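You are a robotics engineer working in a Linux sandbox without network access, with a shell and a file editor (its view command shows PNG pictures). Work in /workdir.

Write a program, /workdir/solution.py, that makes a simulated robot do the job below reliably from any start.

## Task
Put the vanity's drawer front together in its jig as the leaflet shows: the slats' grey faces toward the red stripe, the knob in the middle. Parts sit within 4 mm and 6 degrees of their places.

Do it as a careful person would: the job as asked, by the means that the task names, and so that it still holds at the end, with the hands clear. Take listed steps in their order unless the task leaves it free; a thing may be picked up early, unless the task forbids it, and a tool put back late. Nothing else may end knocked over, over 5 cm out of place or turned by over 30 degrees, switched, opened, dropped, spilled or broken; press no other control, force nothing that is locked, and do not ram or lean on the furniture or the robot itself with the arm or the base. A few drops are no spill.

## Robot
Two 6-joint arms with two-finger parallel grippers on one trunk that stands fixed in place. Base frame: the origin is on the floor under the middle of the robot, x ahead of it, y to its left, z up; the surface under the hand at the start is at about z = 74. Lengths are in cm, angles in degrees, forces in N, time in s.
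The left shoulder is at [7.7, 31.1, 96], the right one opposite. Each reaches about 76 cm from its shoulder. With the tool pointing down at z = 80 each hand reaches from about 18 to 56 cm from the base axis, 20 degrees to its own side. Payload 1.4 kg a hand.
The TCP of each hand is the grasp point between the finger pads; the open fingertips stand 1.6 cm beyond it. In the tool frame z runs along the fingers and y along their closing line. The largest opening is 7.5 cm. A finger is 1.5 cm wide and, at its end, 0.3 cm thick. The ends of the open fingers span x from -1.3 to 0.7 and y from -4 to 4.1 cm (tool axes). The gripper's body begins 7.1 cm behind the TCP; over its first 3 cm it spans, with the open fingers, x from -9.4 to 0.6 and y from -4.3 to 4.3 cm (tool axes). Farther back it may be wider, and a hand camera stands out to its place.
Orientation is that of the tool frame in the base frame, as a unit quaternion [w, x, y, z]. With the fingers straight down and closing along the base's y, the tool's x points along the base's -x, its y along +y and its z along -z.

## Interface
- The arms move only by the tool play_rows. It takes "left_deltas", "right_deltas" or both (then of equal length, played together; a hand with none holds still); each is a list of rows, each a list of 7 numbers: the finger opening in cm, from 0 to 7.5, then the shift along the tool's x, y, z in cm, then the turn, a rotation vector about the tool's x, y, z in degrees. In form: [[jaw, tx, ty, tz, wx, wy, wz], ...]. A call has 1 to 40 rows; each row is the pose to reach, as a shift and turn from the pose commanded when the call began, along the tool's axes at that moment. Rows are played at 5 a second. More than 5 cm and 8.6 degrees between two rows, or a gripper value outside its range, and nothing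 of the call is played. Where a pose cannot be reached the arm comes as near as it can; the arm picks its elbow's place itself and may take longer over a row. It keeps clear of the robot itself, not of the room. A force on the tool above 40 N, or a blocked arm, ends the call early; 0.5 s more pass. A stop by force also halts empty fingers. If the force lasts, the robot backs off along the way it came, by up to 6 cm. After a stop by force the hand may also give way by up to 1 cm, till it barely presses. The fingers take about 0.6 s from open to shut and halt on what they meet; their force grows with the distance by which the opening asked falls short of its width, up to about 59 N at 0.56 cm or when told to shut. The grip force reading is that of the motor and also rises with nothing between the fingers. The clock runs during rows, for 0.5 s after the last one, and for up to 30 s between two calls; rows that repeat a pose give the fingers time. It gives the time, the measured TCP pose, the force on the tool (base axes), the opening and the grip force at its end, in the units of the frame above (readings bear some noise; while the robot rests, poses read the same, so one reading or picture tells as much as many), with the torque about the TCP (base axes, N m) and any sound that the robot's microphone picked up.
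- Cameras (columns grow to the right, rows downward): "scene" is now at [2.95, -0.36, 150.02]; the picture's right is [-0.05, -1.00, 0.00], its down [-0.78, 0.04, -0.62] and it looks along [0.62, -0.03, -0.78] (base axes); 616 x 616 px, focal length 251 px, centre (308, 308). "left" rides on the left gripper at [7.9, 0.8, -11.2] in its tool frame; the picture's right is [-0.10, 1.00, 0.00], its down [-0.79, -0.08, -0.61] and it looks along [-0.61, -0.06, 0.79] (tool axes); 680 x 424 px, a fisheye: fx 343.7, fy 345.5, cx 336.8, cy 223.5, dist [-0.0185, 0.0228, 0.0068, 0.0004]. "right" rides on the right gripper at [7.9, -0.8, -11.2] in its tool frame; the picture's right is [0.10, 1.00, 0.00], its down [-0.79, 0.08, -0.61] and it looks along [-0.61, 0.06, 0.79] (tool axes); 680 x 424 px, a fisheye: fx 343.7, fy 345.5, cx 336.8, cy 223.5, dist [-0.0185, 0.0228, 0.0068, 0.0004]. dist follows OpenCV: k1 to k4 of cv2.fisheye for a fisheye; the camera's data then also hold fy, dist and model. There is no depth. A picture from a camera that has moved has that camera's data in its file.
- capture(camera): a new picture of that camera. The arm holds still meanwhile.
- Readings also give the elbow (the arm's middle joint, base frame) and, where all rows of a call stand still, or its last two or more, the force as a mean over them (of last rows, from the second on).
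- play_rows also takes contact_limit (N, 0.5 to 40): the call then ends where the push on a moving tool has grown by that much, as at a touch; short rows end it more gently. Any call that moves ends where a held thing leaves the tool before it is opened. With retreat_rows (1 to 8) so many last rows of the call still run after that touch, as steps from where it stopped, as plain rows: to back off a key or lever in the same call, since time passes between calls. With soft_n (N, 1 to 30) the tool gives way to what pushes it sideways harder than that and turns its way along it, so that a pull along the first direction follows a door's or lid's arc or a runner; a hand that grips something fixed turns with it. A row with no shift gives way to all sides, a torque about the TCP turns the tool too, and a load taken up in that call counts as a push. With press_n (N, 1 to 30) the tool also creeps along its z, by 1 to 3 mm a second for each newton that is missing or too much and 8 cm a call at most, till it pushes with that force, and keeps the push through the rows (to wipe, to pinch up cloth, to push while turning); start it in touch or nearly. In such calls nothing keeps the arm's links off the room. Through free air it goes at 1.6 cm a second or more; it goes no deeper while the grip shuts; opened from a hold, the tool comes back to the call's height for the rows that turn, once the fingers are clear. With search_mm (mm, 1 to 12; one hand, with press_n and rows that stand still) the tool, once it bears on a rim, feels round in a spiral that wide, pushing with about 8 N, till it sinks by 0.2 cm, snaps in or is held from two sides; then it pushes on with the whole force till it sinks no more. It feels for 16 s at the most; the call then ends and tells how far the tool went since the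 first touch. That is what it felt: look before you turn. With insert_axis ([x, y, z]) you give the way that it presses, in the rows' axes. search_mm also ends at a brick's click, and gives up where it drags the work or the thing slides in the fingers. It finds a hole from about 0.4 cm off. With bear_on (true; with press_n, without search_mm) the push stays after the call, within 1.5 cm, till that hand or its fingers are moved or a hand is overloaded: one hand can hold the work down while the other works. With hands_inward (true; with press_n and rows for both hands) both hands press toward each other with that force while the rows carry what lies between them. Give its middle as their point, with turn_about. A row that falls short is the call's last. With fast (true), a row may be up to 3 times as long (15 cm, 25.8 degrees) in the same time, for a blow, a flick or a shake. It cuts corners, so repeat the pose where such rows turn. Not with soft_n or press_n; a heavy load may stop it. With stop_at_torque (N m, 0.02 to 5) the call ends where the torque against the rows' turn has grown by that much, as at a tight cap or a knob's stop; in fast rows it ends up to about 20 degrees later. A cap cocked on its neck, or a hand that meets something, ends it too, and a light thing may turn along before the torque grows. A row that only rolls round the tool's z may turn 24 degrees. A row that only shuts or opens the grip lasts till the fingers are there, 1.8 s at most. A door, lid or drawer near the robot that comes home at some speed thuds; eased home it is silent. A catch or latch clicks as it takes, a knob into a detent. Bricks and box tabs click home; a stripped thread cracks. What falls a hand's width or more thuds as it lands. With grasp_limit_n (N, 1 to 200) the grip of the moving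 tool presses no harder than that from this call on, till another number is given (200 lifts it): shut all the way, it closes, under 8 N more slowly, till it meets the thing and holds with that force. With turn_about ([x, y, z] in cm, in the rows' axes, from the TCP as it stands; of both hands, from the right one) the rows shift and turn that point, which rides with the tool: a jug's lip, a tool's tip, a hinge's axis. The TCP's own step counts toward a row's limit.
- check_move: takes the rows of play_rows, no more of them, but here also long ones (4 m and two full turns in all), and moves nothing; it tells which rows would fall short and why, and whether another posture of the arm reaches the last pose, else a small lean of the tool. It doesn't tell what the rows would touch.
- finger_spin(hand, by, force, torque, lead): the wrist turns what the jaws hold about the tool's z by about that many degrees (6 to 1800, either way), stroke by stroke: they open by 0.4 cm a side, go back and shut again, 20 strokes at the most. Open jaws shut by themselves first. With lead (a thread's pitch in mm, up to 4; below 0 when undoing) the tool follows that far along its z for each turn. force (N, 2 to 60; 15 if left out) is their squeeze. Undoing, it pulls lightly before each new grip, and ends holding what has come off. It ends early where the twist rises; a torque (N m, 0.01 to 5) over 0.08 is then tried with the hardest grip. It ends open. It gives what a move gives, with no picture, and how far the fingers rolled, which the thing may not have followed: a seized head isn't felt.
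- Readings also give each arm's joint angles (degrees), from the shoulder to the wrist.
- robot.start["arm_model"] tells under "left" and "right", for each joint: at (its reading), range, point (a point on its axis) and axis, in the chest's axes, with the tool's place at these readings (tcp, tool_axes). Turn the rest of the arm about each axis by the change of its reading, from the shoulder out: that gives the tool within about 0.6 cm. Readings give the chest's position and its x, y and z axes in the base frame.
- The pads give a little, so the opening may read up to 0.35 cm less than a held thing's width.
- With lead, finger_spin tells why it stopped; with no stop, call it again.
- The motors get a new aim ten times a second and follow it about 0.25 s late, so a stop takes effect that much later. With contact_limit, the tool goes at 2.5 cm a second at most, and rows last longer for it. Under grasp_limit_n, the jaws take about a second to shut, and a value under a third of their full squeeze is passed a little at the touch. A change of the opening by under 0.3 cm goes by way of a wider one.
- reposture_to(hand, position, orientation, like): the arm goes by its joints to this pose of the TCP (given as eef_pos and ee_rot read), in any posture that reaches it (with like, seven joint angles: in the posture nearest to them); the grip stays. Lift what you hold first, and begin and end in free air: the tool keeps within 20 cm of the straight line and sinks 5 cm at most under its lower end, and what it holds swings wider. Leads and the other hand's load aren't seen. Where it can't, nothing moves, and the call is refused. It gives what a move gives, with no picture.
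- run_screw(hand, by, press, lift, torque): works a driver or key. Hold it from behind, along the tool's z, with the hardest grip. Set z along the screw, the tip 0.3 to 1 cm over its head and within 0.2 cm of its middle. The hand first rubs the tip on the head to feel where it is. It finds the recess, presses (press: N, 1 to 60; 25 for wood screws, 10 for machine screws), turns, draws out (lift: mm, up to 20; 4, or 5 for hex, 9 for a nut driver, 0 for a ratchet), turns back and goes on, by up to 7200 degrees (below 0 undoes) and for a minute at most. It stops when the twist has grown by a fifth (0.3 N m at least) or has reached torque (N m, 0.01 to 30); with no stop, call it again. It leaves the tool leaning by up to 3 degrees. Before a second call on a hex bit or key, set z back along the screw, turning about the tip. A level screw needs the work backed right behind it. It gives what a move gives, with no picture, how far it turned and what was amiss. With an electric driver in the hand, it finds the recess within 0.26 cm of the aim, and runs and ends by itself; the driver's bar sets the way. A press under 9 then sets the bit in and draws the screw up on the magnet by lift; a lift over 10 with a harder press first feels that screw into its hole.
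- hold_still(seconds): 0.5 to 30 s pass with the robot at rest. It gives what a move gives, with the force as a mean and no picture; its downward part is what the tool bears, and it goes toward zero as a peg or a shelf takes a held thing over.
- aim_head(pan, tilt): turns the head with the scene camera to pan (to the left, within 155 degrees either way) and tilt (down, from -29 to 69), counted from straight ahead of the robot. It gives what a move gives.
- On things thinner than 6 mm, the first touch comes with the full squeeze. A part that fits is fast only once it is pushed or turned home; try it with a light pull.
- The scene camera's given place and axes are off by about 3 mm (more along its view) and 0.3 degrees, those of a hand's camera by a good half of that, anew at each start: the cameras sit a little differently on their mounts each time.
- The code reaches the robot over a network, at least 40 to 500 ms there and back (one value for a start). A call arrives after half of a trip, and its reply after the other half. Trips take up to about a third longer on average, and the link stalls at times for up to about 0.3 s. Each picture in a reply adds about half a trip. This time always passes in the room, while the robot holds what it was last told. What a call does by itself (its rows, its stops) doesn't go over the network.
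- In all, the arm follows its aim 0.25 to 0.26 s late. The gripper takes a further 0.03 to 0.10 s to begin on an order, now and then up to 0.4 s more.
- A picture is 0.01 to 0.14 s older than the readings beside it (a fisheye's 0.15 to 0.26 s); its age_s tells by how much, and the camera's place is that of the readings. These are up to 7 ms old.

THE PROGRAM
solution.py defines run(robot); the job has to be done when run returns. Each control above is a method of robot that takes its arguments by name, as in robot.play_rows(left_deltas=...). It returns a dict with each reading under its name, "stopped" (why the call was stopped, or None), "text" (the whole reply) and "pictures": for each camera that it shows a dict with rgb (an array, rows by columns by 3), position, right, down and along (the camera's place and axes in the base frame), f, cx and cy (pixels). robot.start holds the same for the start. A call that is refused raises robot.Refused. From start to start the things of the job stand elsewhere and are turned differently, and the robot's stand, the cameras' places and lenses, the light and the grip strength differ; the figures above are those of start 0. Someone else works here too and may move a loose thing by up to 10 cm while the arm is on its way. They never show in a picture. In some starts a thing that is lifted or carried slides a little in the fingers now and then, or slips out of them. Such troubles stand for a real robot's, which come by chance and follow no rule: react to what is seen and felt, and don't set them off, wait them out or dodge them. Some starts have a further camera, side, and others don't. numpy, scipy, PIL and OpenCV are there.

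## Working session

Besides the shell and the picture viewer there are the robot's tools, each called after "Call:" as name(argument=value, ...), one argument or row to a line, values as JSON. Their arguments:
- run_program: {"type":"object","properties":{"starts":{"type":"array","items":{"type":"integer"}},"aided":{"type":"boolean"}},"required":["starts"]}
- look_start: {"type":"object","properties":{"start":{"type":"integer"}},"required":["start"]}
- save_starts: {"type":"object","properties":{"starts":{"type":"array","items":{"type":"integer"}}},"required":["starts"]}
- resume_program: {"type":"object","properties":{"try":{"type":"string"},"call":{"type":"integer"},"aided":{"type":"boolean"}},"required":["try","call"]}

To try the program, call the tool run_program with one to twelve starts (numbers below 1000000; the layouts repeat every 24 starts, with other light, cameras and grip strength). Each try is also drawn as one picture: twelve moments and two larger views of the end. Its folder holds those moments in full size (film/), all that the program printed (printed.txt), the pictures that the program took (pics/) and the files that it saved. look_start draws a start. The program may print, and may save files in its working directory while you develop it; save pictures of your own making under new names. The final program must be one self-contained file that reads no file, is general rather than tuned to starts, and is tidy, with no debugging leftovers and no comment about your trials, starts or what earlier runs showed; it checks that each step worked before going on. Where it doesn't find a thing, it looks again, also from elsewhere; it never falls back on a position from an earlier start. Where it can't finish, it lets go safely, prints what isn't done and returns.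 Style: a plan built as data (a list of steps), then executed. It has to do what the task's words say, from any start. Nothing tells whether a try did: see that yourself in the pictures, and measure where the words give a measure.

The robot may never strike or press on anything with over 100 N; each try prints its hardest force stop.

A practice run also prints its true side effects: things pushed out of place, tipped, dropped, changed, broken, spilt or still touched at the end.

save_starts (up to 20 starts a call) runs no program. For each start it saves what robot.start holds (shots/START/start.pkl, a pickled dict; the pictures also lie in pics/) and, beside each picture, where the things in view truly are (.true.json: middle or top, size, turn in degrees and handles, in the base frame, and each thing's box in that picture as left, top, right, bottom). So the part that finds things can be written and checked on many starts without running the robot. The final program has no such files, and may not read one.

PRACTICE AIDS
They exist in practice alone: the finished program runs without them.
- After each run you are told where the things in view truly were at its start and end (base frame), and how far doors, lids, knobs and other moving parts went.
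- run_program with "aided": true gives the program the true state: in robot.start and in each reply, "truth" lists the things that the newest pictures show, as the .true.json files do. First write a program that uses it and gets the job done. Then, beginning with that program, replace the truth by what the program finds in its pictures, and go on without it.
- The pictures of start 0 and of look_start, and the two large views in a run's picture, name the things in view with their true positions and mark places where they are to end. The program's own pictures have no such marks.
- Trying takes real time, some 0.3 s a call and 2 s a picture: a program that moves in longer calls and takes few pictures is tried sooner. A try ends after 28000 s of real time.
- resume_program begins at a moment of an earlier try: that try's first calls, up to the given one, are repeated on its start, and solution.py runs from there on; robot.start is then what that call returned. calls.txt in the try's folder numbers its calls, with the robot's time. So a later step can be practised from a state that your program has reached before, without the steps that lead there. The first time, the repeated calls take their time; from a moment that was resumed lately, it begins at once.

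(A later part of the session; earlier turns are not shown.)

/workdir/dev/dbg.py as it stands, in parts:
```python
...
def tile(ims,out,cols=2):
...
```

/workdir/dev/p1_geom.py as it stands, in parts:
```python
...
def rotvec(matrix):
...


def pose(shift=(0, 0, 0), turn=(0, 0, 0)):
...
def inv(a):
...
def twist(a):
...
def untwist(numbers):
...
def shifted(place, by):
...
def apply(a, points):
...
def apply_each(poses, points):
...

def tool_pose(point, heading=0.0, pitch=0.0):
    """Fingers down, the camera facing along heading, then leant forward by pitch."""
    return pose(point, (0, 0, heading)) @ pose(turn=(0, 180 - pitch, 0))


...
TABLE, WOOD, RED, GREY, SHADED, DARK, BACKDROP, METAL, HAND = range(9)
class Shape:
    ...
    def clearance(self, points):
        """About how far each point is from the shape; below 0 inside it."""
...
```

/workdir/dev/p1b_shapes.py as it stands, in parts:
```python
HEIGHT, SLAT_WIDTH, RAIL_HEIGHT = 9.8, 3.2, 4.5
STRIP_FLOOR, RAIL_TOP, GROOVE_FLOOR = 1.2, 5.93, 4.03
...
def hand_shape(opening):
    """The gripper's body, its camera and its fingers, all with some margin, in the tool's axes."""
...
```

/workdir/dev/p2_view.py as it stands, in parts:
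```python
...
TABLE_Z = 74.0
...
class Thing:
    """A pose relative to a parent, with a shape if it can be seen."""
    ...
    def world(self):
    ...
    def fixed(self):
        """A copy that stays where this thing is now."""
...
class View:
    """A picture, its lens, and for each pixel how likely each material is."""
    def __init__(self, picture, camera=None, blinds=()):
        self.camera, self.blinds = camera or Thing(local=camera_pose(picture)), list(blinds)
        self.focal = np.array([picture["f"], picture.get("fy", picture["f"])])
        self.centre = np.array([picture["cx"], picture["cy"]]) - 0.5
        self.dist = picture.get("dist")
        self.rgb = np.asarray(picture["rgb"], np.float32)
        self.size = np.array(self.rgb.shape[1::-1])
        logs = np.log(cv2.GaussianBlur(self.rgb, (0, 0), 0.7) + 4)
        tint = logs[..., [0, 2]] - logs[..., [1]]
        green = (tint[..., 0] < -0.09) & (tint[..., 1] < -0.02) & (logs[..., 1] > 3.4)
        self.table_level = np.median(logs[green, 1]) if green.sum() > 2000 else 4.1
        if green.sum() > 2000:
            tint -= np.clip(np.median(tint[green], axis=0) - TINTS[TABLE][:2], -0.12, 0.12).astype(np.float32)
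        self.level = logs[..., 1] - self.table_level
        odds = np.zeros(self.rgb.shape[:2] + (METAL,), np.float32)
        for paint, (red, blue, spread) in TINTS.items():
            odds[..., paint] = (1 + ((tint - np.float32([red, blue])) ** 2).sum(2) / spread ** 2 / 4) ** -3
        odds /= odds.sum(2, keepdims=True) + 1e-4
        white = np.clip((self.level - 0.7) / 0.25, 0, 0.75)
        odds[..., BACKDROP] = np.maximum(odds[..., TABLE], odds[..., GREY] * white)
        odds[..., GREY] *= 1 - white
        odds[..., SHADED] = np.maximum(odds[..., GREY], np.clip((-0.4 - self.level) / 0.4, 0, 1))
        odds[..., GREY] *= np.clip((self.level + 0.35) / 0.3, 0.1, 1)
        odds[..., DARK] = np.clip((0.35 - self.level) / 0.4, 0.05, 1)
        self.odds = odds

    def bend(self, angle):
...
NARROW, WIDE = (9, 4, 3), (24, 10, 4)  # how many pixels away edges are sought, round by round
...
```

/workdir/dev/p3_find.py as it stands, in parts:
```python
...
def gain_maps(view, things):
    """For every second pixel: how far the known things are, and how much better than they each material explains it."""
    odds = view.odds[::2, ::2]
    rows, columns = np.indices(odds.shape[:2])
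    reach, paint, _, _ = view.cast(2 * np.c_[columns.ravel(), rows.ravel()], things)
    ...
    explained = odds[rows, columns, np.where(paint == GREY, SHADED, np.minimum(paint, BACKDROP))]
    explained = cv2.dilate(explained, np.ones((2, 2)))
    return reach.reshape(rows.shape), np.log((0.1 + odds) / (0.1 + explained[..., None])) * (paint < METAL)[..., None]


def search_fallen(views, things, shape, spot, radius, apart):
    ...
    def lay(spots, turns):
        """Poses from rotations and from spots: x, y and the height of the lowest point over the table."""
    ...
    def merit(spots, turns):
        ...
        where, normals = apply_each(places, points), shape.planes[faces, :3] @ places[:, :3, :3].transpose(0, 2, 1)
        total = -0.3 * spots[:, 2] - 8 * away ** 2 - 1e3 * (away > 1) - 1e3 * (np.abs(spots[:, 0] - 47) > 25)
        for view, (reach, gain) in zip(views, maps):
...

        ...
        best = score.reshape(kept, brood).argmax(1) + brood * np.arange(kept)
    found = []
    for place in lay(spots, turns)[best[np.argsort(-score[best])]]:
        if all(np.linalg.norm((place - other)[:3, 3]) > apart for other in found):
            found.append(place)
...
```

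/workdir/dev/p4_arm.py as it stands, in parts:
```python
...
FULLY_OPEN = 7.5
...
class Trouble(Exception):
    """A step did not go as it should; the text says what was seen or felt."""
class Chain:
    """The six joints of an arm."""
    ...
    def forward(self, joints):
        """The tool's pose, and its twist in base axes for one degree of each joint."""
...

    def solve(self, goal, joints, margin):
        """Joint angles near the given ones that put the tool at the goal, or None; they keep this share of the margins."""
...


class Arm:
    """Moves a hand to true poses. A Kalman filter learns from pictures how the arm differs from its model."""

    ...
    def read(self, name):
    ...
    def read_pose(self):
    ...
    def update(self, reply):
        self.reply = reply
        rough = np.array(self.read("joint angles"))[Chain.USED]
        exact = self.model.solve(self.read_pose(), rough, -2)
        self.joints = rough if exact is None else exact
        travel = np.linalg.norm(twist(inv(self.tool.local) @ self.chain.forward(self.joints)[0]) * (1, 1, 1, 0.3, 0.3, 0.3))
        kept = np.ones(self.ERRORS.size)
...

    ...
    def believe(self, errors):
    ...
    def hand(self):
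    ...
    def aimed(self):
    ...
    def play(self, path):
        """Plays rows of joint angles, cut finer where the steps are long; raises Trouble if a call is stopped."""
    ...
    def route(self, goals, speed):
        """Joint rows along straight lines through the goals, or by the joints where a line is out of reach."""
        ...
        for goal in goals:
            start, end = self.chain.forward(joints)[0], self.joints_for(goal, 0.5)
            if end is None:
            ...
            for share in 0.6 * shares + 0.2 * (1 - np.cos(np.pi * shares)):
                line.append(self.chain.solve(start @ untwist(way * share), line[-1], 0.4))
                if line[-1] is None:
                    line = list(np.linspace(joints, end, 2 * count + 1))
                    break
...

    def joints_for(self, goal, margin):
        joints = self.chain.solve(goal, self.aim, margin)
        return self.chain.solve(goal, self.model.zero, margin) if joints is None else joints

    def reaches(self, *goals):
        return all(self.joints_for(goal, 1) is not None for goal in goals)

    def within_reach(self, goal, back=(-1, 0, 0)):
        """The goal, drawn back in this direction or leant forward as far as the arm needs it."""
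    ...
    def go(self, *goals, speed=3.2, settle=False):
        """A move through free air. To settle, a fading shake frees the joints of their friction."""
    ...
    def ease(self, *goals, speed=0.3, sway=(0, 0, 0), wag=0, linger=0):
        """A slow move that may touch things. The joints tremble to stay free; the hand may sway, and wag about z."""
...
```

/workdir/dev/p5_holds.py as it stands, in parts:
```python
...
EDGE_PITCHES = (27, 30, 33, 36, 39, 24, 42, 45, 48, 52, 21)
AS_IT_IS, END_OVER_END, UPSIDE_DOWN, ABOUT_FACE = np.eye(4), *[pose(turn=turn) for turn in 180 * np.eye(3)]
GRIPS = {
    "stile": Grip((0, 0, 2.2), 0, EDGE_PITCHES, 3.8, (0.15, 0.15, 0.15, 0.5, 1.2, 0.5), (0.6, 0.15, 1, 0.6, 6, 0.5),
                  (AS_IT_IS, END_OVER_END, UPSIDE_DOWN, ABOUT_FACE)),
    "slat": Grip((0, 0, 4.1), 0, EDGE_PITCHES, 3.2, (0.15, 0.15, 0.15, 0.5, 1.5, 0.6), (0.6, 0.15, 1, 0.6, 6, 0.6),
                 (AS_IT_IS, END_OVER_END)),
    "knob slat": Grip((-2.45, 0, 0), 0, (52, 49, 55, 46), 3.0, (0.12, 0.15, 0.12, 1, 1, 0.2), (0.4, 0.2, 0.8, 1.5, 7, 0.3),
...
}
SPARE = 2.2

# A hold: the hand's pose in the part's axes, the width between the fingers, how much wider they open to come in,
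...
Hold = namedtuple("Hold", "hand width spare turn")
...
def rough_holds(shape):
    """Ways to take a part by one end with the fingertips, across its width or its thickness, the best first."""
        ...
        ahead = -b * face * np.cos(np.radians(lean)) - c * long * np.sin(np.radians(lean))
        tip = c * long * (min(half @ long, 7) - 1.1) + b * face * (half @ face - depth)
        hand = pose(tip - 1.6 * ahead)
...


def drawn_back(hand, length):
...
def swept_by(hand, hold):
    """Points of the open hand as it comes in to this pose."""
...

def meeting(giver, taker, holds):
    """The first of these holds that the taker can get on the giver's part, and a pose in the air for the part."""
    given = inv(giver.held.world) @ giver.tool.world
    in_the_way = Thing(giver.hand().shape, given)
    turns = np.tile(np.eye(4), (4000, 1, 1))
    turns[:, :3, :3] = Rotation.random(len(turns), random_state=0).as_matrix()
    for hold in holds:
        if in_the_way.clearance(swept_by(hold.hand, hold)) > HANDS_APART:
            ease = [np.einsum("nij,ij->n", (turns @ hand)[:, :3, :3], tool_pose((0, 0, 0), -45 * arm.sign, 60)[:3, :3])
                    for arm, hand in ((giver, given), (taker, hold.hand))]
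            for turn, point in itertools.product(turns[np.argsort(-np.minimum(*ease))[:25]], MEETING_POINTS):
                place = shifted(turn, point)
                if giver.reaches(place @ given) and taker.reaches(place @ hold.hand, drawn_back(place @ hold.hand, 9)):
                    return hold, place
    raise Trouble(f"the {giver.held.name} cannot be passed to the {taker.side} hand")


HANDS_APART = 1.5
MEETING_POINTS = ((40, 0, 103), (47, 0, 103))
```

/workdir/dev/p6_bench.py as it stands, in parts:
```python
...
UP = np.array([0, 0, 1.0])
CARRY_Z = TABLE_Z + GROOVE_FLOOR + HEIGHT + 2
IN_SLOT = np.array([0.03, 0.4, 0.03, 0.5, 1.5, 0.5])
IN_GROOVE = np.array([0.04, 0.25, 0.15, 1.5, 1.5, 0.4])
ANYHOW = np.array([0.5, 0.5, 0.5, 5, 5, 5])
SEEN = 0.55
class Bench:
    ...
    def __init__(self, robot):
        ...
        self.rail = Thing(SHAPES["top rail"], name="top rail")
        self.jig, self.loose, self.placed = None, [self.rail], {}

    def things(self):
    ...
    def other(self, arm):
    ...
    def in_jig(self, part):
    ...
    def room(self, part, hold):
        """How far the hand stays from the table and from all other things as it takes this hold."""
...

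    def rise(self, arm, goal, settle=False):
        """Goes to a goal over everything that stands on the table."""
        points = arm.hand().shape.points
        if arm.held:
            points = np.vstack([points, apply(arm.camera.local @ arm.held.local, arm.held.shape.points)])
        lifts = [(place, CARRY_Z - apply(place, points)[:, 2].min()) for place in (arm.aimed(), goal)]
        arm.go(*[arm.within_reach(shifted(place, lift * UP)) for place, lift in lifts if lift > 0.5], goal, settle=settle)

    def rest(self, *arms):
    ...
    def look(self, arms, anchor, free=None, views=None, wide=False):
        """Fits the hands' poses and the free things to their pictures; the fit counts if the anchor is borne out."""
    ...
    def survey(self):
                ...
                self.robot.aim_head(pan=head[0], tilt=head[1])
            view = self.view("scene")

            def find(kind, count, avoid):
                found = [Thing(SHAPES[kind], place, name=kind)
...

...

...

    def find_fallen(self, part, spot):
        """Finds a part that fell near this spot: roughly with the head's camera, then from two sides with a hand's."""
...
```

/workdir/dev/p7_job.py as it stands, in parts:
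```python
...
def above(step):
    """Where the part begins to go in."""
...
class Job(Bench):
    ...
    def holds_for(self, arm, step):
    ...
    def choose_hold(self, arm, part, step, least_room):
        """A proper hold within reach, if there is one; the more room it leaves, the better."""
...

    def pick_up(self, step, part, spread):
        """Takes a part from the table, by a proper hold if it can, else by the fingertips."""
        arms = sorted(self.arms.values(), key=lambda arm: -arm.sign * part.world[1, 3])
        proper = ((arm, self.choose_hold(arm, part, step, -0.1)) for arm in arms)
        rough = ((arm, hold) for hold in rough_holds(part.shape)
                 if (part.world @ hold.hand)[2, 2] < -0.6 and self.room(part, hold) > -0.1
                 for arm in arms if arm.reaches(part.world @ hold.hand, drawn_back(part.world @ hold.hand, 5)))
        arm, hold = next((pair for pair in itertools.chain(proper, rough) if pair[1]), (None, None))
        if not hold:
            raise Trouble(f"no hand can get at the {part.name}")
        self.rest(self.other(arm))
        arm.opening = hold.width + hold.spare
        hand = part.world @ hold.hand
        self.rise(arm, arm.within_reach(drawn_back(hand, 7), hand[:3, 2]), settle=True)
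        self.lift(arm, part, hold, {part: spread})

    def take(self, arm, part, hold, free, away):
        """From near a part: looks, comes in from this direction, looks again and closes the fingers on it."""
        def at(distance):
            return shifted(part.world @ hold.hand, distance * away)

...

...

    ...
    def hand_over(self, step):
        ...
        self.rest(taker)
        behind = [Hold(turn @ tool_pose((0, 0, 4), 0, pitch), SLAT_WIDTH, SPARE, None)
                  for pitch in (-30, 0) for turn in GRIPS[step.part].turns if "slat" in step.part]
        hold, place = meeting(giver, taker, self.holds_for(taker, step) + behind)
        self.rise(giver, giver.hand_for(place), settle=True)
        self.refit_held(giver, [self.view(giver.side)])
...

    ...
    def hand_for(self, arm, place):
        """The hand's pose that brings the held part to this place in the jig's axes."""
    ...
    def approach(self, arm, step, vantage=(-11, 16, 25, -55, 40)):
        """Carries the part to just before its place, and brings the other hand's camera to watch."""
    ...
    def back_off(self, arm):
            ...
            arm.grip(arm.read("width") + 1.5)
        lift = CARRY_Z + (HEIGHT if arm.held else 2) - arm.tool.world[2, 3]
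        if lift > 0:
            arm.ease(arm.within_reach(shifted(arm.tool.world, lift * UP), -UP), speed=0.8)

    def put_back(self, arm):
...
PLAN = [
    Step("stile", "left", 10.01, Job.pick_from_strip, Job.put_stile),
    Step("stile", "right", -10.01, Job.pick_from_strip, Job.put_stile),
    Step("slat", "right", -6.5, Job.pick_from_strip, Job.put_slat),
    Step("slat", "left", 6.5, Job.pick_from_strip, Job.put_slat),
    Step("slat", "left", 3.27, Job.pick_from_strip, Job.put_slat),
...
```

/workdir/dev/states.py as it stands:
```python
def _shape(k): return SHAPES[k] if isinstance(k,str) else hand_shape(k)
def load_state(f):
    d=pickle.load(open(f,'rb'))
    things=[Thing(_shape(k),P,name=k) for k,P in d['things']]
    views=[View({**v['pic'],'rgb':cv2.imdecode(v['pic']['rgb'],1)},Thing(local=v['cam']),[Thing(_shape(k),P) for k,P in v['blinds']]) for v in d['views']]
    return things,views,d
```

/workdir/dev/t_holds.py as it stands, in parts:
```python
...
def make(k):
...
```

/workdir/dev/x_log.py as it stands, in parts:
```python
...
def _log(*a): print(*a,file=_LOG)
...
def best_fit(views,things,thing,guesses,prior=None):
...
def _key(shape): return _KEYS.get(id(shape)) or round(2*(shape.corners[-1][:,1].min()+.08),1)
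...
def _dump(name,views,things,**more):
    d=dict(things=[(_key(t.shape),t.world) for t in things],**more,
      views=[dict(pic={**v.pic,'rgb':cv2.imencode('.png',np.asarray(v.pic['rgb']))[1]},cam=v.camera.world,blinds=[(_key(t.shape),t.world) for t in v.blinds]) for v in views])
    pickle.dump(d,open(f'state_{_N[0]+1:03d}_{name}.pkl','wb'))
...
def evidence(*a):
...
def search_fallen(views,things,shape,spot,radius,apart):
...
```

```bash
cd /workdir; python3 - <<'E'
def sub(path, old, new):
    s=open(path).read()
    assert s.count(old)==1, (path, old, s.count(old))
    open(path,'w').write(s.replace(old,new))
s=open('dev/p4_arm.py').read()
a=s.index('    def solve(self, goal, joints, margin):'); b=s.index('class Arm:')
s=s[:a]+'''    def estimate(self, goals):
        """Joint angles for each of these poses, or NaN: the base turns, three joints pitch, the wrist yaws and rolls."""
        (base, shoulder, elbow, wrist, _, roller), (upright, level, _, _, yawing, rolling) = self.points, self.axes
        moves = goals @ inv(self.home)
        hub = roller + rolling * ((self.points[4] - roller) @ rolling)
        to_hub = apply_each(moves, hub[None])[:, 0] - base
        swing = angle_about(upright, hub - base, to_hub)
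        unswung = Rotation.from_rotvec(np.outer(-swing, upright), degrees=True).as_matrix()
        turns = unswung @ moves[:, :3, :3]
        pitch = angle_about(level, rolling, turns @ rolling)
        pitched = Rotation.from_rotvec(np.outer(pitch, level), degrees=True).as_matrix()
        turns = pitched.transpose(0, 2, 1) @ turns
        yaw, roll = angle_about(yawing, rolling, turns @ rolling), angle_about(rolling, yawing @ turns, yawing)
        to_wrist = base + np.einsum("nij,nj->ni", unswung, to_hub) + pitched @ (wrist - hub) - shoulder
        upper, lower, spans = *np.linalg.norm([elbow - shoulder, wrist - elbow], axis=1), np.linalg.norm(to_wrist, axis=1)
        span = np.linalg.norm(wrist - shoulder)
        bend = corner(upper, lower, span) - corner(upper, lower, spans)
        lift = angle_about(level, wrist - shoulder, to_wrist) + corner(upper, span, lower) - corner(upper, spans, lower)
        middle = (self.low + self.high) / 2
        return (self.zero + np.c_[swing, lift, bend, pitch - lift - bend, yaw, roll] - middle + 180) % 360 - 180 + middle

    def slack(self, joints):
        """How many margins these joint angles keep from their limits."""
        return np.nan_to_num(np.minimum((joints - self.low) / self.MARGINS, (self.high - joints) / 6).min(-1), nan=-9)

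    def solve(self, goal, margin):
        """Joint angles that put the tool just at the goal and keep this share of the margins, or None."""
        joints = self.estimate(goal[None])[0]
        for _ in range(2):
            if self.slack(joints) < margin:
                return None
            tool, slopes = self.forward(joints)
            error = np.r_[goal[:3, 3] - tool[:3, 3], rotvec(goal[:3, :3] @ tool[:3, :3].T)]
            joints = joints + np.linalg.solve(slopes.T @ slopes + 1e-4 * np.eye(6), slopes.T @ error)
        return joints


'''+s[b:]
open('dev/p4_arm.py','w').write(s)
sub('dev/p1_geom.py','''def tool_pose(''','''def angle_about(axis, a, b):
    """The turn about an axis that takes the direction a toward b."""
    return np.degrees(np.arctan2(np.cross(a, b) @ axis, (a * b).sum(-1) - (a @ axis) * (b @ axis)))


def corner(a, b, opposite):
    """The angle between the sides a and b of a triangle, or NaN if there is no such triangle."""
    with np.errstate(invalid="ignore"):
        return np.degrees(np.arccos((a ** 2 + b ** 2 - opposite ** 2) / (2 * a * b)))


def tool_pose(''')
sub('dev/p4_arm.py','''        rough = np.array(self.read("joint angles"))[Chain.USED]
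        exact = self.model.solve(self.read_pose(), rough, -2)
        self.joints = rough if exact is None else exact
''','''        joints = self.model.solve(self.read_pose(), -2)
        self.joints = np.array(self.read("joint angles"))[Chain.USED] if joints is None else joints
''')
sub('dev/p4_arm.py','self.joints_for(goal, 0.5)','self.chain.solve(goal, 0.5)')
sub('dev/p4_arm.py','''                line.append(self.chain.solve(start @ untwist(way * share), line[-1], 0.4))
                if line[-1] is None:
''','''                line.append(self.chain.solve(start @ untwist(way * share), 0.4))
                if line[-1] is None or np.abs(line[-1] - line[-2]).max() > 25:
''')
sub('dev/p4_arm.py','''    def joints_for(self, goal, margin):
        joints = self.chain.solve(goal, self.aim, margin)
        return self.chain.solve(goal, self.model.zero, margin) if joints is None else joints

    def reaches(self, *goals):
        return all(self.joints_for(goal, 1) is not None for goal in goals)
''','''    def slack(self, goals):
        return self.chain.slack(self.chain.estimate(goals))

    def reaches(self, *goals):
        return self.slack(np.array(goals)).min() > 1
''')
s=open('dev/p5_holds.py').read()
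s=s[:s.index('def meeting(')]+'''def meeting(giver, taker, holds):
    """The first of these holds that the taker can get on the giver's part, and a pose in the air for the part."""
    def comfort(arm, hands):
        """Above 1 where the arm can be; more with its joints far from their limits and its camera looking down."""
        lowest = apply_each(hands, hand_shape(FULLY_OPEN).points)[..., 2].min(1)
        slack = np.minimum(arm.slack(hands), lowest - CARRY_Z + 1)
        return np.where(slack > 1, np.minimum(slack, 3) + 1 - (hands @ arm.lens)[:, 2, 2], 0)

    given, dice = inv(giver.held.world) @ giver.tool.world, np.random.default_rng(0)
    in_the_way = Thing(giver.hand().shape, given)
    places = np.tile(np.eye(4), (40000, 1, 1))
    places[:, :3, :3] = Rotation.from_quat(dice.standard_normal((len(places), 4))).as_matrix()
    places[:, :3, 3] = dice.uniform((32, -8, CARRY_Z + 6), (50, 8, CARRY_Z + 20), (len(places), 3))
    giving = comfort(giver, places @ given)
    places, giving = places[giving > 1], giving[giving > 1]
    for hold in holds:
        if in_the_way.clearance(swept_by(hold.hand, hold)) > HANDS_APART:
            both = np.min([giving] + [comfort(taker, places @ drawn_back(hold.hand, length)) for length in (0, 8)], axis=0)
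            if both.max() > 1.5:
                return hold, places[both.argmax()]
    raise Trouble(f"the {giver.held.name} cannot be passed to the {taker.side} hand")
'''
s=s.replace('SPARE = 2.2\n','SPARE, HANDS_APART = 2.2, 0.8\nCARRY_Z = TABLE_Z + GROOVE_FLOOR + HEIGHT + 2\n')
open('dev/p5_holds.py','w').write(s)
sub('dev/p6_bench.py','CARRY_Z = TABLE_Z + GROOVE_FLOOR + HEIGHT + 2\n','')
E
cat > dev/t_ik.py <<'E'
__name__='x'
exec(open('/workdir/dev/t_holds.py').read())
rng=np.random.default_rng(0)
for k in (0,5,9):
  job=make(k)
  for arm in job.arms.values():
    arm.believe(rng.normal(size=30)*Arm.ERRORS.ravel()); c=arm.chain
    q=rng.uniform((-100,-30,26,-82,10,-112),(100,80,150,82,170,112),(400,6))
    G=np.array([c.forward(x)[0] for x in q]); ok=(np.linalg.norm(G[:,:2,3]-c.points[0,:2],axis=1)>25)&(G[:,2,3]>74)&(G[:,2,3]<115)
    t=time.time(); e=np.abs(c.estimate(G)-q)[ok].max(1); t=time.time()-t
    t2=time.time(); S=[c.solve(g,-2) for g in G[ok]]; t2=(time.time()-t2)/ok.sum()
    e2=np.array([np.abs(s-x).max() if s is not None else 99 for s,x in zip(S,q[ok])])
    print(arm.side,ok.sum(),np.percentile(e,[50,90,99,100]),np.percentile(e2,[50,90,99,100]),t,t2)
E
python3 dev/t_ik.py
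(timeout 550 python3 dev/t_meet.py slat "knob slat" > /tmp/m1.txt 2>&1 &) ; timeout 550 python3 dev/t_meet.py "top rail" stile > /tmp/m2.txt 2>&1; sleep 5; cat /tmp/m1.txt /tmp/m2.txt | grep -v "lean -15\|lean 30"| cut -c1-150
```

```text
left 151 [0.   0.01 0.04 0.07] [0. 0. 0. 0.] 0.001851797103881836 0.003130622257460032
right 171 [0.   0.01 0.01 0.02] [0. 0. 0. 0.] 0.001775979995727539 0.0025808462622570016
left 141 [0.01 0.04 0.06 0.08] [0. 0. 0. 0.] 0.0012555122375488281 0.0021814183985933346
right 161 [0.   0.01 0.02 0.02] [0. 0. 0. 0.] 0.0017697811126708984 0.0025115176017239966
left 180 [0.   0.02 0.06 0.06] [0. 0. 0. 0.] 0.001271963119506836 0.0022017637888590495
right 169 [0.   0.02 0.04 0.04] [0. 0. 0. 0.] 0.001672983169555664 0.002118236214451536
slat left 3.2 [-1.  0.  0.] lean 20 cam out maxgap 4.6 ok #11 gap 4.5 at [ 43.28   2.3  109.45] giver z [ 0.46 -0.89  0.04] taker z [0.26 0.96 0.09] 9
slat left 3.2 [1. 0. 0.] lean 20 cam out maxgap 4.4 ok #11 gap 4.3 at [35.17  2.85 98.18] giver z [ 0.31 -0.26 -0.92] taker z [-0.17  0.88 -0.44] 0s
slat left 3.2 [-1.  0.  0.] lean 0 cam out maxgap 2.2 ok #11 gap 2.1 at [ 43.28   2.3  109.45] giver z [ 0.73 -0.68  0.1 ] taker z [0.26 0.96 0.09] 1s
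slat left 3.2 [1. 0. 0.] lean 0 cam out maxgap 2.6 ok #11 gap 2.1 at [33.76  3.83 98.13] giver z [ 0.22 -0.08 -0.97] taker z [-0.21  0.79 -0.58] 3s
slat left 3.2 [1. 0. 0.] lean 20 cam in maxgap 5.3 ok #11 gap 5.1 at [ 43.16  -4.56 106.77] giver z [ 0.66 -0.7  -0.26] taker z [ 0.74  0.62 -0.27] 0s
slat left 3.2 [-1.  0.  0.] lean 20 cam in maxgap 5.6 ok #11 gap 5.2 at [ 43.47   5.52 104.36] giver z [ 0.57 -0.82 -0.02] taker z [ 0.13  0.99 -0.09]
slat left 3.2 [-1.  0.  0.] lean 60 cam out maxgap 6.0 ok #11 gap 5.7 at [ 44.83  -4.75 105.08] giver z [-0.16 -0.99  0.03] taker z [ 0.21  0.98 -0.04
slat left 3.2 [1. 0. 0.] lean 60 cam out maxgap 5.8 ok #11 gap 5.7 at [ 49.03   2.03 105.44] giver z [ 0.33 -0.94 -0.11] taker z [ 0.6   0.8  -0.05] 0
slat left 3.2 [1. 0. 0.] lean 0 cam in maxgap 1.9 ok #16 gap 1.2 at [ 48.37   1.2  105.46] giver z [ 0.66 -0.73 -0.18] taker z [ 0.9   0.32 -0.31] 1s
slat left 3.2 [-1.  0.  0.] lean 0 cam in maxgap 5.2 ok #11 gap 5.1 at [ 32.46   2.57 103.99] giver z [-0.34 -0.89 -0.32] taker z [ 0.36  0.62 -0.7 ] 
slat left 3.2 [1. 0. 0.] lean 60 cam in maxgap 5.0 ok #11 gap 4.5 at [ 36.87   4.15 103.29] giver z [ 0.66 -0.74 -0.11] taker z [ 0.24  0.96 -0.12] 2s
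slat left 3.2 [-1.  0.  0.] lean 60 cam in maxgap 4.6 ok #11 gap 4.6 at [ 35.88  -0.41 104.83] giver z [-0.16 -0.99 -0.02] taker z [0.11 0.99 0.03] 0s
knob slat left 3.2 [-1.  0.  0.] lean 20 cam out maxgap 1.6 ok #4 gap 1.6 at [ 38.03   4.81 104.07] giver z [ 0.18 -0.98 -0.04] taker z [0.13 0.99 0.0
knob slat left 3.2 [1. 0. 0.] lean 20 cam out maxgap -0.7 FAIL 0s
knob slat left 3.2 [-1.  0.  0.] lean 0 cam out maxgap 1.3 ok #4 gap 1.3 at [ 38.03   4.81 104.07] giver z [ 0.5  -0.86 -0.04] taker z [0.13 0.99 0.03
knob slat left 3.2 [1. 0. 0.] lean 0 cam out maxgap -4.1 FAIL 0s
knob slat left 3.2 [1. 0. 0.] lean 20 cam in maxgap -1.4 FAIL 0s
knob slat left 3.2 [-1.  0.  0.] lean 20 cam in maxgap 1.2 ok #4 gap 1.0 at [ 34.06  -1.6  109.55] giver z [ 0.1  -1.    0.01] taker z [ 0.21  0.98 -0
knob slat left 3.2 [-1.  0.  0.] lean 60 cam out maxgap 2.0 ok #4 gap 2.0 at [ 35.3    2.75 103.2 ] giver z [ 0.16 -0.99 -0.03] taker z [ 0.21  0.98 -
knob slat left 3.2 [1. 0. 0.] lean 60 cam out maxgap 2.4 ok #4 gap 2.4 at [ 40.41   6.02 105.78] giver z [ 0.49 -0.34 -0.8 ] taker z [-0.18  0.93 -0.3
knob slat left 3.2 [1. 0. 0.] lean 0 cam in maxgap -0.9 FAIL 0s
knob slat left 3.2 [-1.  0.  0.] lean 0 cam in maxgap 1.3 ok #4 gap 1.2 at [ 34.06  -1.6  109.55] giver z [ 0.43 -0.9  -0.03] taker z [ 0.21  0.98 -0.
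knob slat left 3.2 [1. 0. 0.] lean 60 cam in maxgap 2.8 ok #4 gap 2.7 at [ 36.87   4.15 103.29] giver z [ 0.66 -0.74 -0.11] taker z [ 0.62  0.76 -0.2 
knob slat left 3.2 [-1.  0.  0.] lean 60 cam in maxgap 2.0 ok #4 gap 2.0 at [ 38.26  -3.73 105.73] giver z [-0.01 -1.   -0.05] taker z [ 0.38  0.92 -0
top rail left 4.5 [1. 0. 0.] lean 20 cam out maxgap 1.3 ok #0 gap 1.0 at [ 35.33  -7.23 101.97] giver z [ 0.63 -0.74 -0.24] taker z [ 0.2   0.61 -0.76
top rail left 4.5 [-1.  0.  0.] lean 20 cam out maxgap 1.3 ok #0 gap 1.0 at [35.75  6.49 99.38] giver z [-0.   -0.55 -0.83] taker z [ 0.53  0.78 -0.35
top rail left 4.5 [1. 0. 0.] lean 0 cam out maxgap 0.2 FAIL 1s
top rail left 4.5 [-1.  0.  0.] lean 0 cam out maxgap -0.1 FAIL 1s
top rail left 4.5 [-1.  0.  0.] lean 20 cam in maxgap 2.3 ok #0 gap 2.2 at [ 39.68   3.53 108.57] giver z [-0.09 -0.78 -0.61] taker z [ 0.88  0.33 -0.
top rail left 4.5 [1. 0. 0.] lean 20 cam in maxgap 2.3 ok #0 gap 2.2 at [ 33.94   1.03 100.7 ] giver z [-0.18 -0.85 -0.49] taker z [ 0.14  0.59 -0.79]
top rail left 4.5 [1. 0. 0.] lean 60 cam out maxgap 3.5 ok #0 gap 3.1 at [32.63 -6.35 97.74] giver z [ 0.09 -0.99 -0.13] taker z [ 0.13  0.48 -0.87] 0
top rail left 4.5 [-1.  0.  0.] lean 60 cam out maxgap 3.5 ok #0 gap 3.1 at [ 41.02  -1.46 101.13] giver z [-0.15 -0.89 -0.43] taker z [ 0.09  0.72 -0
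top rail left 2.0 [ 0.  0. -1.] lean 20 cam out maxgap -2.9 FAIL 0s
top rail left 2.0 [0. 0. 1.] lean 20 cam out maxgap 4.4 ok #0 gap 3.8 at [ 35.46  -6.71 106.95] giver z [-0.23 -0.97  0.05] taker z [ 0.29  0.95 -0.07
top rail left 4.5 [-1.  0.  0.] lean 0 cam in maxgap 2.3 ok #0 gap 2.0 at [ 34.89   5.67 101.98] giver z [-0.2  -0.84 -0.5 ] taker z [ 0.9   0.04 -0.4
top rail left 4.5 [1. 0. 0.] lean 0 cam in maxgap 2.1 ok #0 gap 1.8 at [36.19 -2.93 97.84] giver z [-0.01 -0.79 -0.61] taker z [ 0.1   0.61 -0.79] 1s
top rail left 2.0 [ 0.  0. -1.] lean 0 cam out maxgap -4.5 FAIL 2s
top rail left 2.0 [0. 0. 1.] lean 0 cam out maxgap 3.5 ok #0 gap 3.0 at [ 44.07  -5.21 109.74] giver z [ 0.03 -1.   -0.03] taker z [ 0.35  0.93 -0.12]
top rail left 2.0 [0. 0. 1.] lean 20 cam in maxgap 3.2 ok #0 gap 2.8 at [37.16 -1.37 99.69] giver z [-0.17 -0.99  0.02] taker z [ 0.1   0.99 -0.  ] 0s
top rail left 2.0 [ 0.  0. -1.] lean 20 cam in maxgap -1.9 FAIL 1s
top rail left 4.5 [-1.  0.  0.] lean 60 cam in maxgap 3.3 ok #0 gap 3.1 at [ 41.04   5.13 102.46] giver z [-0.01 -0.96 -0.29] taker z [ 0.92  0.39 -0.
top rail left 4.5 [1. 0. 0.] lean 60 cam in maxgap 3.3 ok #0 gap 3.1 at [40.2  -6.67 98.  ] giver z [ 0.04 -0.93 -0.36] taker z [ 0.08  0.66 -0.74] 0s
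top rail left 2.0 [ 0.  0. -1.] lean 60 cam out maxgap 3.5 ok #0 gap 2.4 at [ 41.02  -1.46 101.13] giver z [ 0.43 -0.58 -0.69] taker z [ 0.09  0.72 -0
top rail left 2.0 [0. 0. 1.] lean 60 cam out maxgap 4.8 ok #0 gap 4.1 at [ 42.9    7.92 103.58] giver z [ 0.47 -0.88 -0.03] taker z [ 0.13  0.99 -0.07
top rail left 2.0 [0. 0. 1.] lean 0 cam in maxgap 3.3 ok #0 gap 2.9 at [ 42.5   -4.4  109.33] giver z [ 0.04 -1.   -0.  ] taker z [0.37 0.93 0.07] 4s
top rail left 2.0 [ 0.  0. -1.] lean 0 cam in maxgap -1.5 FAIL 0s
top rail left 2.0 [0. 0. 1.] lean 60 cam in maxgap 4.1 ok #0 gap 4.1 at [ 45.45  -7.74 108.17] giver z [-0.   -1.   -0.04] taker z [ 0.58  0.81 -0.07]
top rail left 2.0 [ 0.  0. -1.] lean 60 cam in maxgap 2.7 ok #0 gap 2.6 at [38.1   1.2  99.45] giver z [ 0.1  -0.94 -0.33] taker z [ 0.61  0.22 -0.76]
stile left 3.8 [-1.  0.  0.] lean 20 cam out maxgap 1.3 ok #11 gap 1.3 at [ 43.28   2.3  109.45] giver z [ 0.46 -0.89  0.04] taker z [0.26 0.96 0.09] 
stile left 3.8 [1. 0. 0.] lean 20 cam out maxgap 1.3 ok #11 gap 1.2 at [35.17  2.85 98.18] giver z [ 0.31 -0.26 -0.92] taker z [-0.17  0.88 -0.44] 1s
stile left 3.8 [-1.  0.  0.] lean 0 cam out maxgap 0.4 FAIL 0s
stile left 3.8 [1. 0. 0.] lean 0 cam out maxgap 0.4 FAIL 0s
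stile left 3.8 [1. 0. 0.] lean 20 cam in maxgap 1.8 ok #11 gap 1.3 at [ 43.16  -4.56 106.77] giver z [ 0.66 -0.7  -0.26] taker z [ 0.74  0.62 -0.27] 0
stile left 3.8 [-1.  0.  0.] lean 20 cam in maxgap 1.8 ok #11 gap 1.5 at [ 43.47   5.52 104.36] giver z [ 0.57 -0.82 -0.02] taker z [ 0.13  0.99 -0.09
stile left 3.8 [-1.  0.  0.] lean 60 cam out maxgap 2.2 ok #11 gap 1.9 at [ 41.53  -0.16 108.94] giver z [-0.03 -0.99  0.11] taker z [ 0.06  0.99 -0.1
stile left 3.8 [1. 0. 0.] lean 60 cam out maxgap 2.2 ok #11 gap 1.9 at [ 49.03   2.03 105.44] giver z [ 0.33 -0.94 -0.11] taker z [ 0.6   0.8  -0.05] 
stile left 3.8 [1. 0. 0.] lean 0 cam in maxgap 1.4 ok #22 gap 1.3 at [ 40.69   1.48 101.73] giver z [ 0.05 -0.99 -0.16] taker z [ 0.69  0.57 -0.45] 0s
stile left 3.8 [-1.  0.  0.] lean 0 cam in maxgap 1.4 ok #11 gap 1.3 at [ 32.46   2.57 103.99] giver z [-0.34 -0.89 -0.32] taker z [ 0.36  0.62 -0.7 ]
stile left 3.8 [1. 0. 0.] lean 60 cam in maxgap 2.0 ok #11 gap 1.5 at [ 36.87   4.15 103.29] giver z [ 0.66 -0.74 -0.11] taker z [ 0.24  0.96 -0.12] 6
stile left 3.8 [-1.  0.  0.] lean 60 cam in maxgap 2.0 ok #11 gap 1.6 at [ 44.8    0.19 108.52] giver z [-0.2  -0.97 -0.16] taker z [0.24 0.96 0.13] 0
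```

```bash
cd /workdir; python3 - <<'E'
def sub(path, old, new):
    s=open(path).read()
    assert s.count(old)==1, (path, old, s.count(old))
    open(path,'w').write(s.replace(old,new))
sub('dev/p2_view.py','''        self.odds = odds
''','''        self.odds, self.earlier_odds = odds, 0 * odds
''')
sub('dev/p3_find.py','''    """For every second pixel: how far the known things are, and how much better than they each material explains it."""
''','''    """For every second pixel: how far the known things are, and how much each material would add to them."""
''')
sub('dev/p3_find.py','''    explained = cv2.dilate(explained, np.ones((2, 2)))
    return reach.reshape(rows.shape), np.log((0.1 + odds) / (0.1 + explained[..., None])) * (paint < METAL)[..., None]
''','''    explained = np.maximum(cv2.dilate(explained, np.ones((2, 2)))[..., None], view.earlier_odds[::2, ::2])
    return reach.reshape(rows.shape), np.log((0.1 + odds) / (0.1 + explained)) * (paint < METAL)[..., None]
''')
sub('dev/p3_find.py','''    found = []
    for place in lay(spots, turns)[best[np.argsort(-score[best])]]:
''','''    found, best = [], best[score[best] > 10]
    for place in lay(spots, turns)[best[np.argsort(-score[best])]]:
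''')
sub('dev/p3_find.py','- 8 * away ** 2 - 1e3 * (away > 1) - 1e3 * (np.abs(spots[:, 0] - 47) > 25)','- 8 * away ** 2 - 1e3 * (away > 1)')
sub('dev/p6_bench.py','''        self.jig, self.loose, self.placed = None, [self.rail], {}
''','''        self.jig, self.overview, self.loose, self.placed = None, None, [self.rail], {}
''')
sub('dev/p6_bench.py','''            view = self.view("scene")

''','''            view = self.overview = self.view("scene")

''')
s=open('dev/p6_bench.py').read()
s=s[:s.index('    def find_fallen')]+'''    def look_down(self, arm, spot, heading):
        """A view of a spot on the table that stays true when the hand moves on."""
        front, arm.opening = pose((spot[0], spot[1], TABLE_Z), (0, 0, heading)), FULLY_OPEN
        self.rest(self.other(arm))
        self.rise(arm, arm.within_reach(front @ tool_pose((-6, 0, 19), 0, 5), -front[:3, 0]), settle=True)
        view = self.view(arm.side)
        self.look([arm], self.jig, views=[view])
        view.camera, view.blinds = view.camera.fixed(), [blind.fixed() for blind in view.blinds]
        return view

    def find_fallen(self, part, fell_at):
        """Finds a fallen part: roughly by what is new to the head's camera, then from two sides with a hand's."""
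        self.rest(*self.arms.values())
        head, things = self.view("scene"), self.things()
        head.earlier_odds, head.blinds = self.overview.odds, [blind.fixed() for blind in head.blinds]
        spots = [place[:3, 3] for place in search_fallen([head], things, part.shape, fell_at, 40, 8)[:3]]
        for spot in spots + [fell_at + (5, 0, 0)]:
            arm = self.arms["left" if spot[1] > self.jig.world[1, 3] else "right"]
            views = [self.look_down(arm, spot, heading) for heading in (35, -35)]
            places = search_fallen(views + [head], things, part.shape, spot, 13, 0.5)
            if places:
                best_fit(views, things + [part], part, [(place, ANYHOW, WIDE, 0) for place in places[:6]])
                flips = [(part.local @ turn, ANYHOW / 2, NARROW, 0) for turn in HALF_TURNS]
                if best_fit(views, things + [part], part, flips) > SEEN and evidence(views, things + [part], part) > 5:
                    return
        raise Trouble(f"the fallen {part.name} was not found")
'''
open('dev/p6_bench.py','w').write(s)
sub('dev/p5_holds.py','AS_IT_IS, END_OVER_END, UPSIDE_DOWN, ABOUT_FACE = np.eye(4), *[pose(turn=turn) for turn in 180 * np.eye(3)]\n',
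 'HALF_TURNS = AS_IT_IS, END_OVER_END, _, ABOUT_FACE = [pose(turn=turn) for turn in 180 * np.eye(4, 3, -1)]\n')
sub('dev/p5_holds.py','''(0.6, 0.15, 1, 0.6, 6, 0.5),
                  (AS_IT_IS, END_OVER_END, UPSIDE_DOWN, ABOUT_FACE)),''','''(0.6, 0.15, 1, 0.6, 6, 0.5),
                  HALF_TURNS),''')
sub('dev/p5_holds.py','min(half @ long, 7) - 1.1','min(half @ long, 9.5) - 1.1')
sub('dev/p5_holds.py','''def meeting(''','''def leaves_room(hold, holds):
    """Whether a second hand could take one of these holds beside this one."""
    hand = Thing(hand_shape(round(hold.width, 1)), hold.hand)
    return any(hand.clearance(swept_by(other.hand, other)) > HANDS_APART for other in holds)


def meeting(''')
sub('dev/p5_holds.py','''    in_the_way = Thing(giver.hand().shape, given)
''','')
sub('dev/p5_holds.py','if in_the_way.clearance(swept_by(hold.hand, hold)) > HANDS_APART:','if leaves_room(giver.hold._replace(hand=given), [hold]):')

s=open('dev/p7_job.py').read()
a=s.index('    def pick_up('); b=s.index('    def take(')
s=s[:a]+'''    def pick_up(self, step, part, spread):
        """Takes a part from the table, by a proper hold if it can, else by the fingertips."""
        arms = sorted(self.arms.values(), key=lambda arm: -arm.sign * part.world[1, 3])
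        options = [(arm, hold) for arm in arms for hold in [self.choose_hold(arm, part, step, -0.1)] if hold]
        if not options:
            holds = [hold for hold in rough_holds(part.shape) if (part.world @ hold.hand)[2, 2] < -0.6]
            options = [(arm, hold) for hold in holds if self.room(part, hold) > -0.1 for arm in arms
                       if arm.reaches(part.world @ hold.hand, drawn_back(part.world @ hold.hand, 5))]
            options = [(arm, hold) for arm, hold in options[:40]
                       if leaves_room(hold, self.holds_for(self.other(arm), step)[::3])] or options
        if not options:
            raise Trouble(f"no hand can get at the {part.name}")
        arm, hold = options[0]
        self.rest(self.other(arm))
        arm.opening, hand = hold.width + hold.spare, part.world @ hold.hand
        self.rise(arm, arm.within_reach(drawn_back(hand, 7), hand[:3, 2]), settle=True)
        self.lift(arm, part, hold, {part: spread})

'''+s[b:]
open('dev/p7_job.py','w').write(s)
sub('dev/p7_job.py','''        behind = [Hold(turn @ tool_pose((0, 0, 4), 0, pitch), SLAT_WIDTH, SPARE, None)
                  for pitch in (-30, 0) for turn in GRIPS[step.part].turns if "slat" in step.part]
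        hold, place = meeting(giver, taker, self.holds_for(taker, step) + behind)
''','''        wanted = self.holds_for(giver, step)[::3]
        halfway = (hold for hold in rough_holds(part.shape)[:200] if leaves_room(hold, wanted))
        hold, place = meeting(giver, taker, itertools.chain(self.holds_for(taker, step), halfway))
''')
sub('dev/p7_job.py','''        lift = CARRY_Z + (HEIGHT if arm.held else 2) - arm.tool.world[2, 3]
        if lift > 0:
            arm.ease(arm.within_reach(shifted(arm.tool.world, lift * UP), -UP), speed=0.8)
''','''        for lifted in self.over_all(arm, arm.aimed()):
            arm.ease(lifted, speed=0.8)
''')
sub('dev/p6_bench.py','''    def rise(self, arm, goal, settle=False):
        """Goes to a goal over everything that stands on the table."""
        points = arm.hand().shape.points
        if arm.held:
            points = np.vstack([points, apply(arm.camera.local @ arm.held.local, arm.held.shape.points)])
        lifts = [(place, CARRY_Z - apply(place, points)[:, 2].min()) for place in (arm.aimed(), goal)]
        arm.go(*[arm.within_reach(shifted(place, lift * UP)) for place, lift in lifts if lift > 0.5], goal, settle=settle)
''','''    def over_all(self, arm, *places):
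        """Those of these poses that are low, raised till the hand and its part clear all that stands on the table."""
        points = arm.hand().shape.points
        if arm.held:
            points = np.vstack([points, apply(arm.camera.local @ arm.held.local, arm.held.shape.points)])
        lifts = [(place, CARRY_Z - apply(place, points)[:, 2].min()) for place in places]
        return [arm.within_reach(shifted(place, lift * UP)) for place, lift in lifts if lift > 0.5]

    def rise(self, arm, goal, settle=False):
        arm.go(*self.over_all(arm, arm.aimed(), goal), goal, settle=settle)
''')
sub('dev/x_log.py',"""blinds=[(_key(t.shape),t.world) for t in v.blinds]) for v in views])""","""blinds=[(_key(t.shape),t.world) for t in v.blinds],earlier=cv2.imencode('.png',np.asarray(_JOB[0].overview.pic['rgb']))[1] if v.dist is None else None) for v in views])""")
E
cat >> dev/states.py <<'E'
_ls=load_state
def load_state(f):
    things,views,d=_ls(f)
    for v,s in zip(views,d['views']):
        if s.get('earlier') is not None: v.earlier_odds=View({**s['pic'],'rgb':cv2.imdecode(s['earlier'],1)}).odds
    return things,views,d
E
cat > dev/x_drop.py <<'E'


# ---- forced drops
KINDS=['slat','slat','stile','knob slat','top rail']
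DROPS=2
_run=run
def run(robot):
    rng=np.random.default_rng(int(np.asarray(robot.start['pictures']['scene']['rgb']).sum())%100003)
    kind=KINDS[rng.integers(len(KINDS))]
    steps=[s for s in PLAN if s.part==kind]; step=steps[rng.integers(len(steps))]
    left=[DROPS]
    def put(self,arm,step):
        if left[0]:
            left[0]-=1
            self.rest(self.other(arm))
            goal=self.hand_for(arm,shifted(above(step),(-2.5,0,1.5)))
            if not left[0]<DROPS-1:
                path=arm.route(self.over_all(arm,arm.aimed(),goal)+[goal],3.2)
                path=path[:max(2,int(len(path)*rng.uniform(.25,.9)))]
            else:
                self.approach(arm,step); _log('RECOVERED',twist(self.in_jig(arm.held))); print('recovered',end=' ')
                self.rest(self.other(arm))
                path=arm.route([arm.within_reach(shifted(arm.aimed(),(rng.uniform(-6,6),arm.sign*rng.uniform(0,25),5)))],3.2)
            arm.play(path[:-1] or path); arm.opening=7.5; arm.play(path[-1:])
            raise Trouble('dropped')
        self.approach(arm,step); _log('RECOVERED',twist(self.in_jig(arm.held))); print('recovered',end=' ')
        if kind in('slat','stile'): real(self,arm,step)
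        else: raise SystemExit
    real=step.put
    PLAN[:]=[step._replace(put=put)]
    print(step[:3],end=' ')
    Job.check=lambda self,step: None
    try: _run(robot)
    except SystemExit: pass
E
python3 dev/build.py dev/x_log.py dev/x_drop.py; python3 dev/t_holds.py | head -5
```

```text
['dev/p1_geom.py', 'dev/p1b_shapes.py', 'dev/p2_view.py', 'dev/p3_find.py', 'dev/p4_arm.py', 'dev/p5_holds.py', 'dev/p6_bench.py', 'dev/p7_job.py', 'dev/x_log.py', 'dev/x_drop.py'] 1705
0 27(1.0) 27(1.2) 27(2.1) 27(1.5) 33(1.1) 27(5.8) 52(1.7) 24(1.4) 1s
1 27(1.0) 27(1.3) 27(5.8) 27(1.5) 33(1.2) 27(5.8) 52(1.7) 24(1.4) 1s
2 27(1.0) 27(1.3) 27(7.6) 27(1.5) 33(1.1) 30(8.4) 52(1.7) 24(1.4) 1s
3 27(1.1) 27(1.3) 27(3.6) 27(1.5) 33(1.2) 27(8.4) 52(1.7) 24(1.4) 1s
4 27(0.9) 27(1.2) 27(5.8) 27(1.5) 33(1.2) 27(5.8) 52(1.7) 24T(1.4) 1s
```

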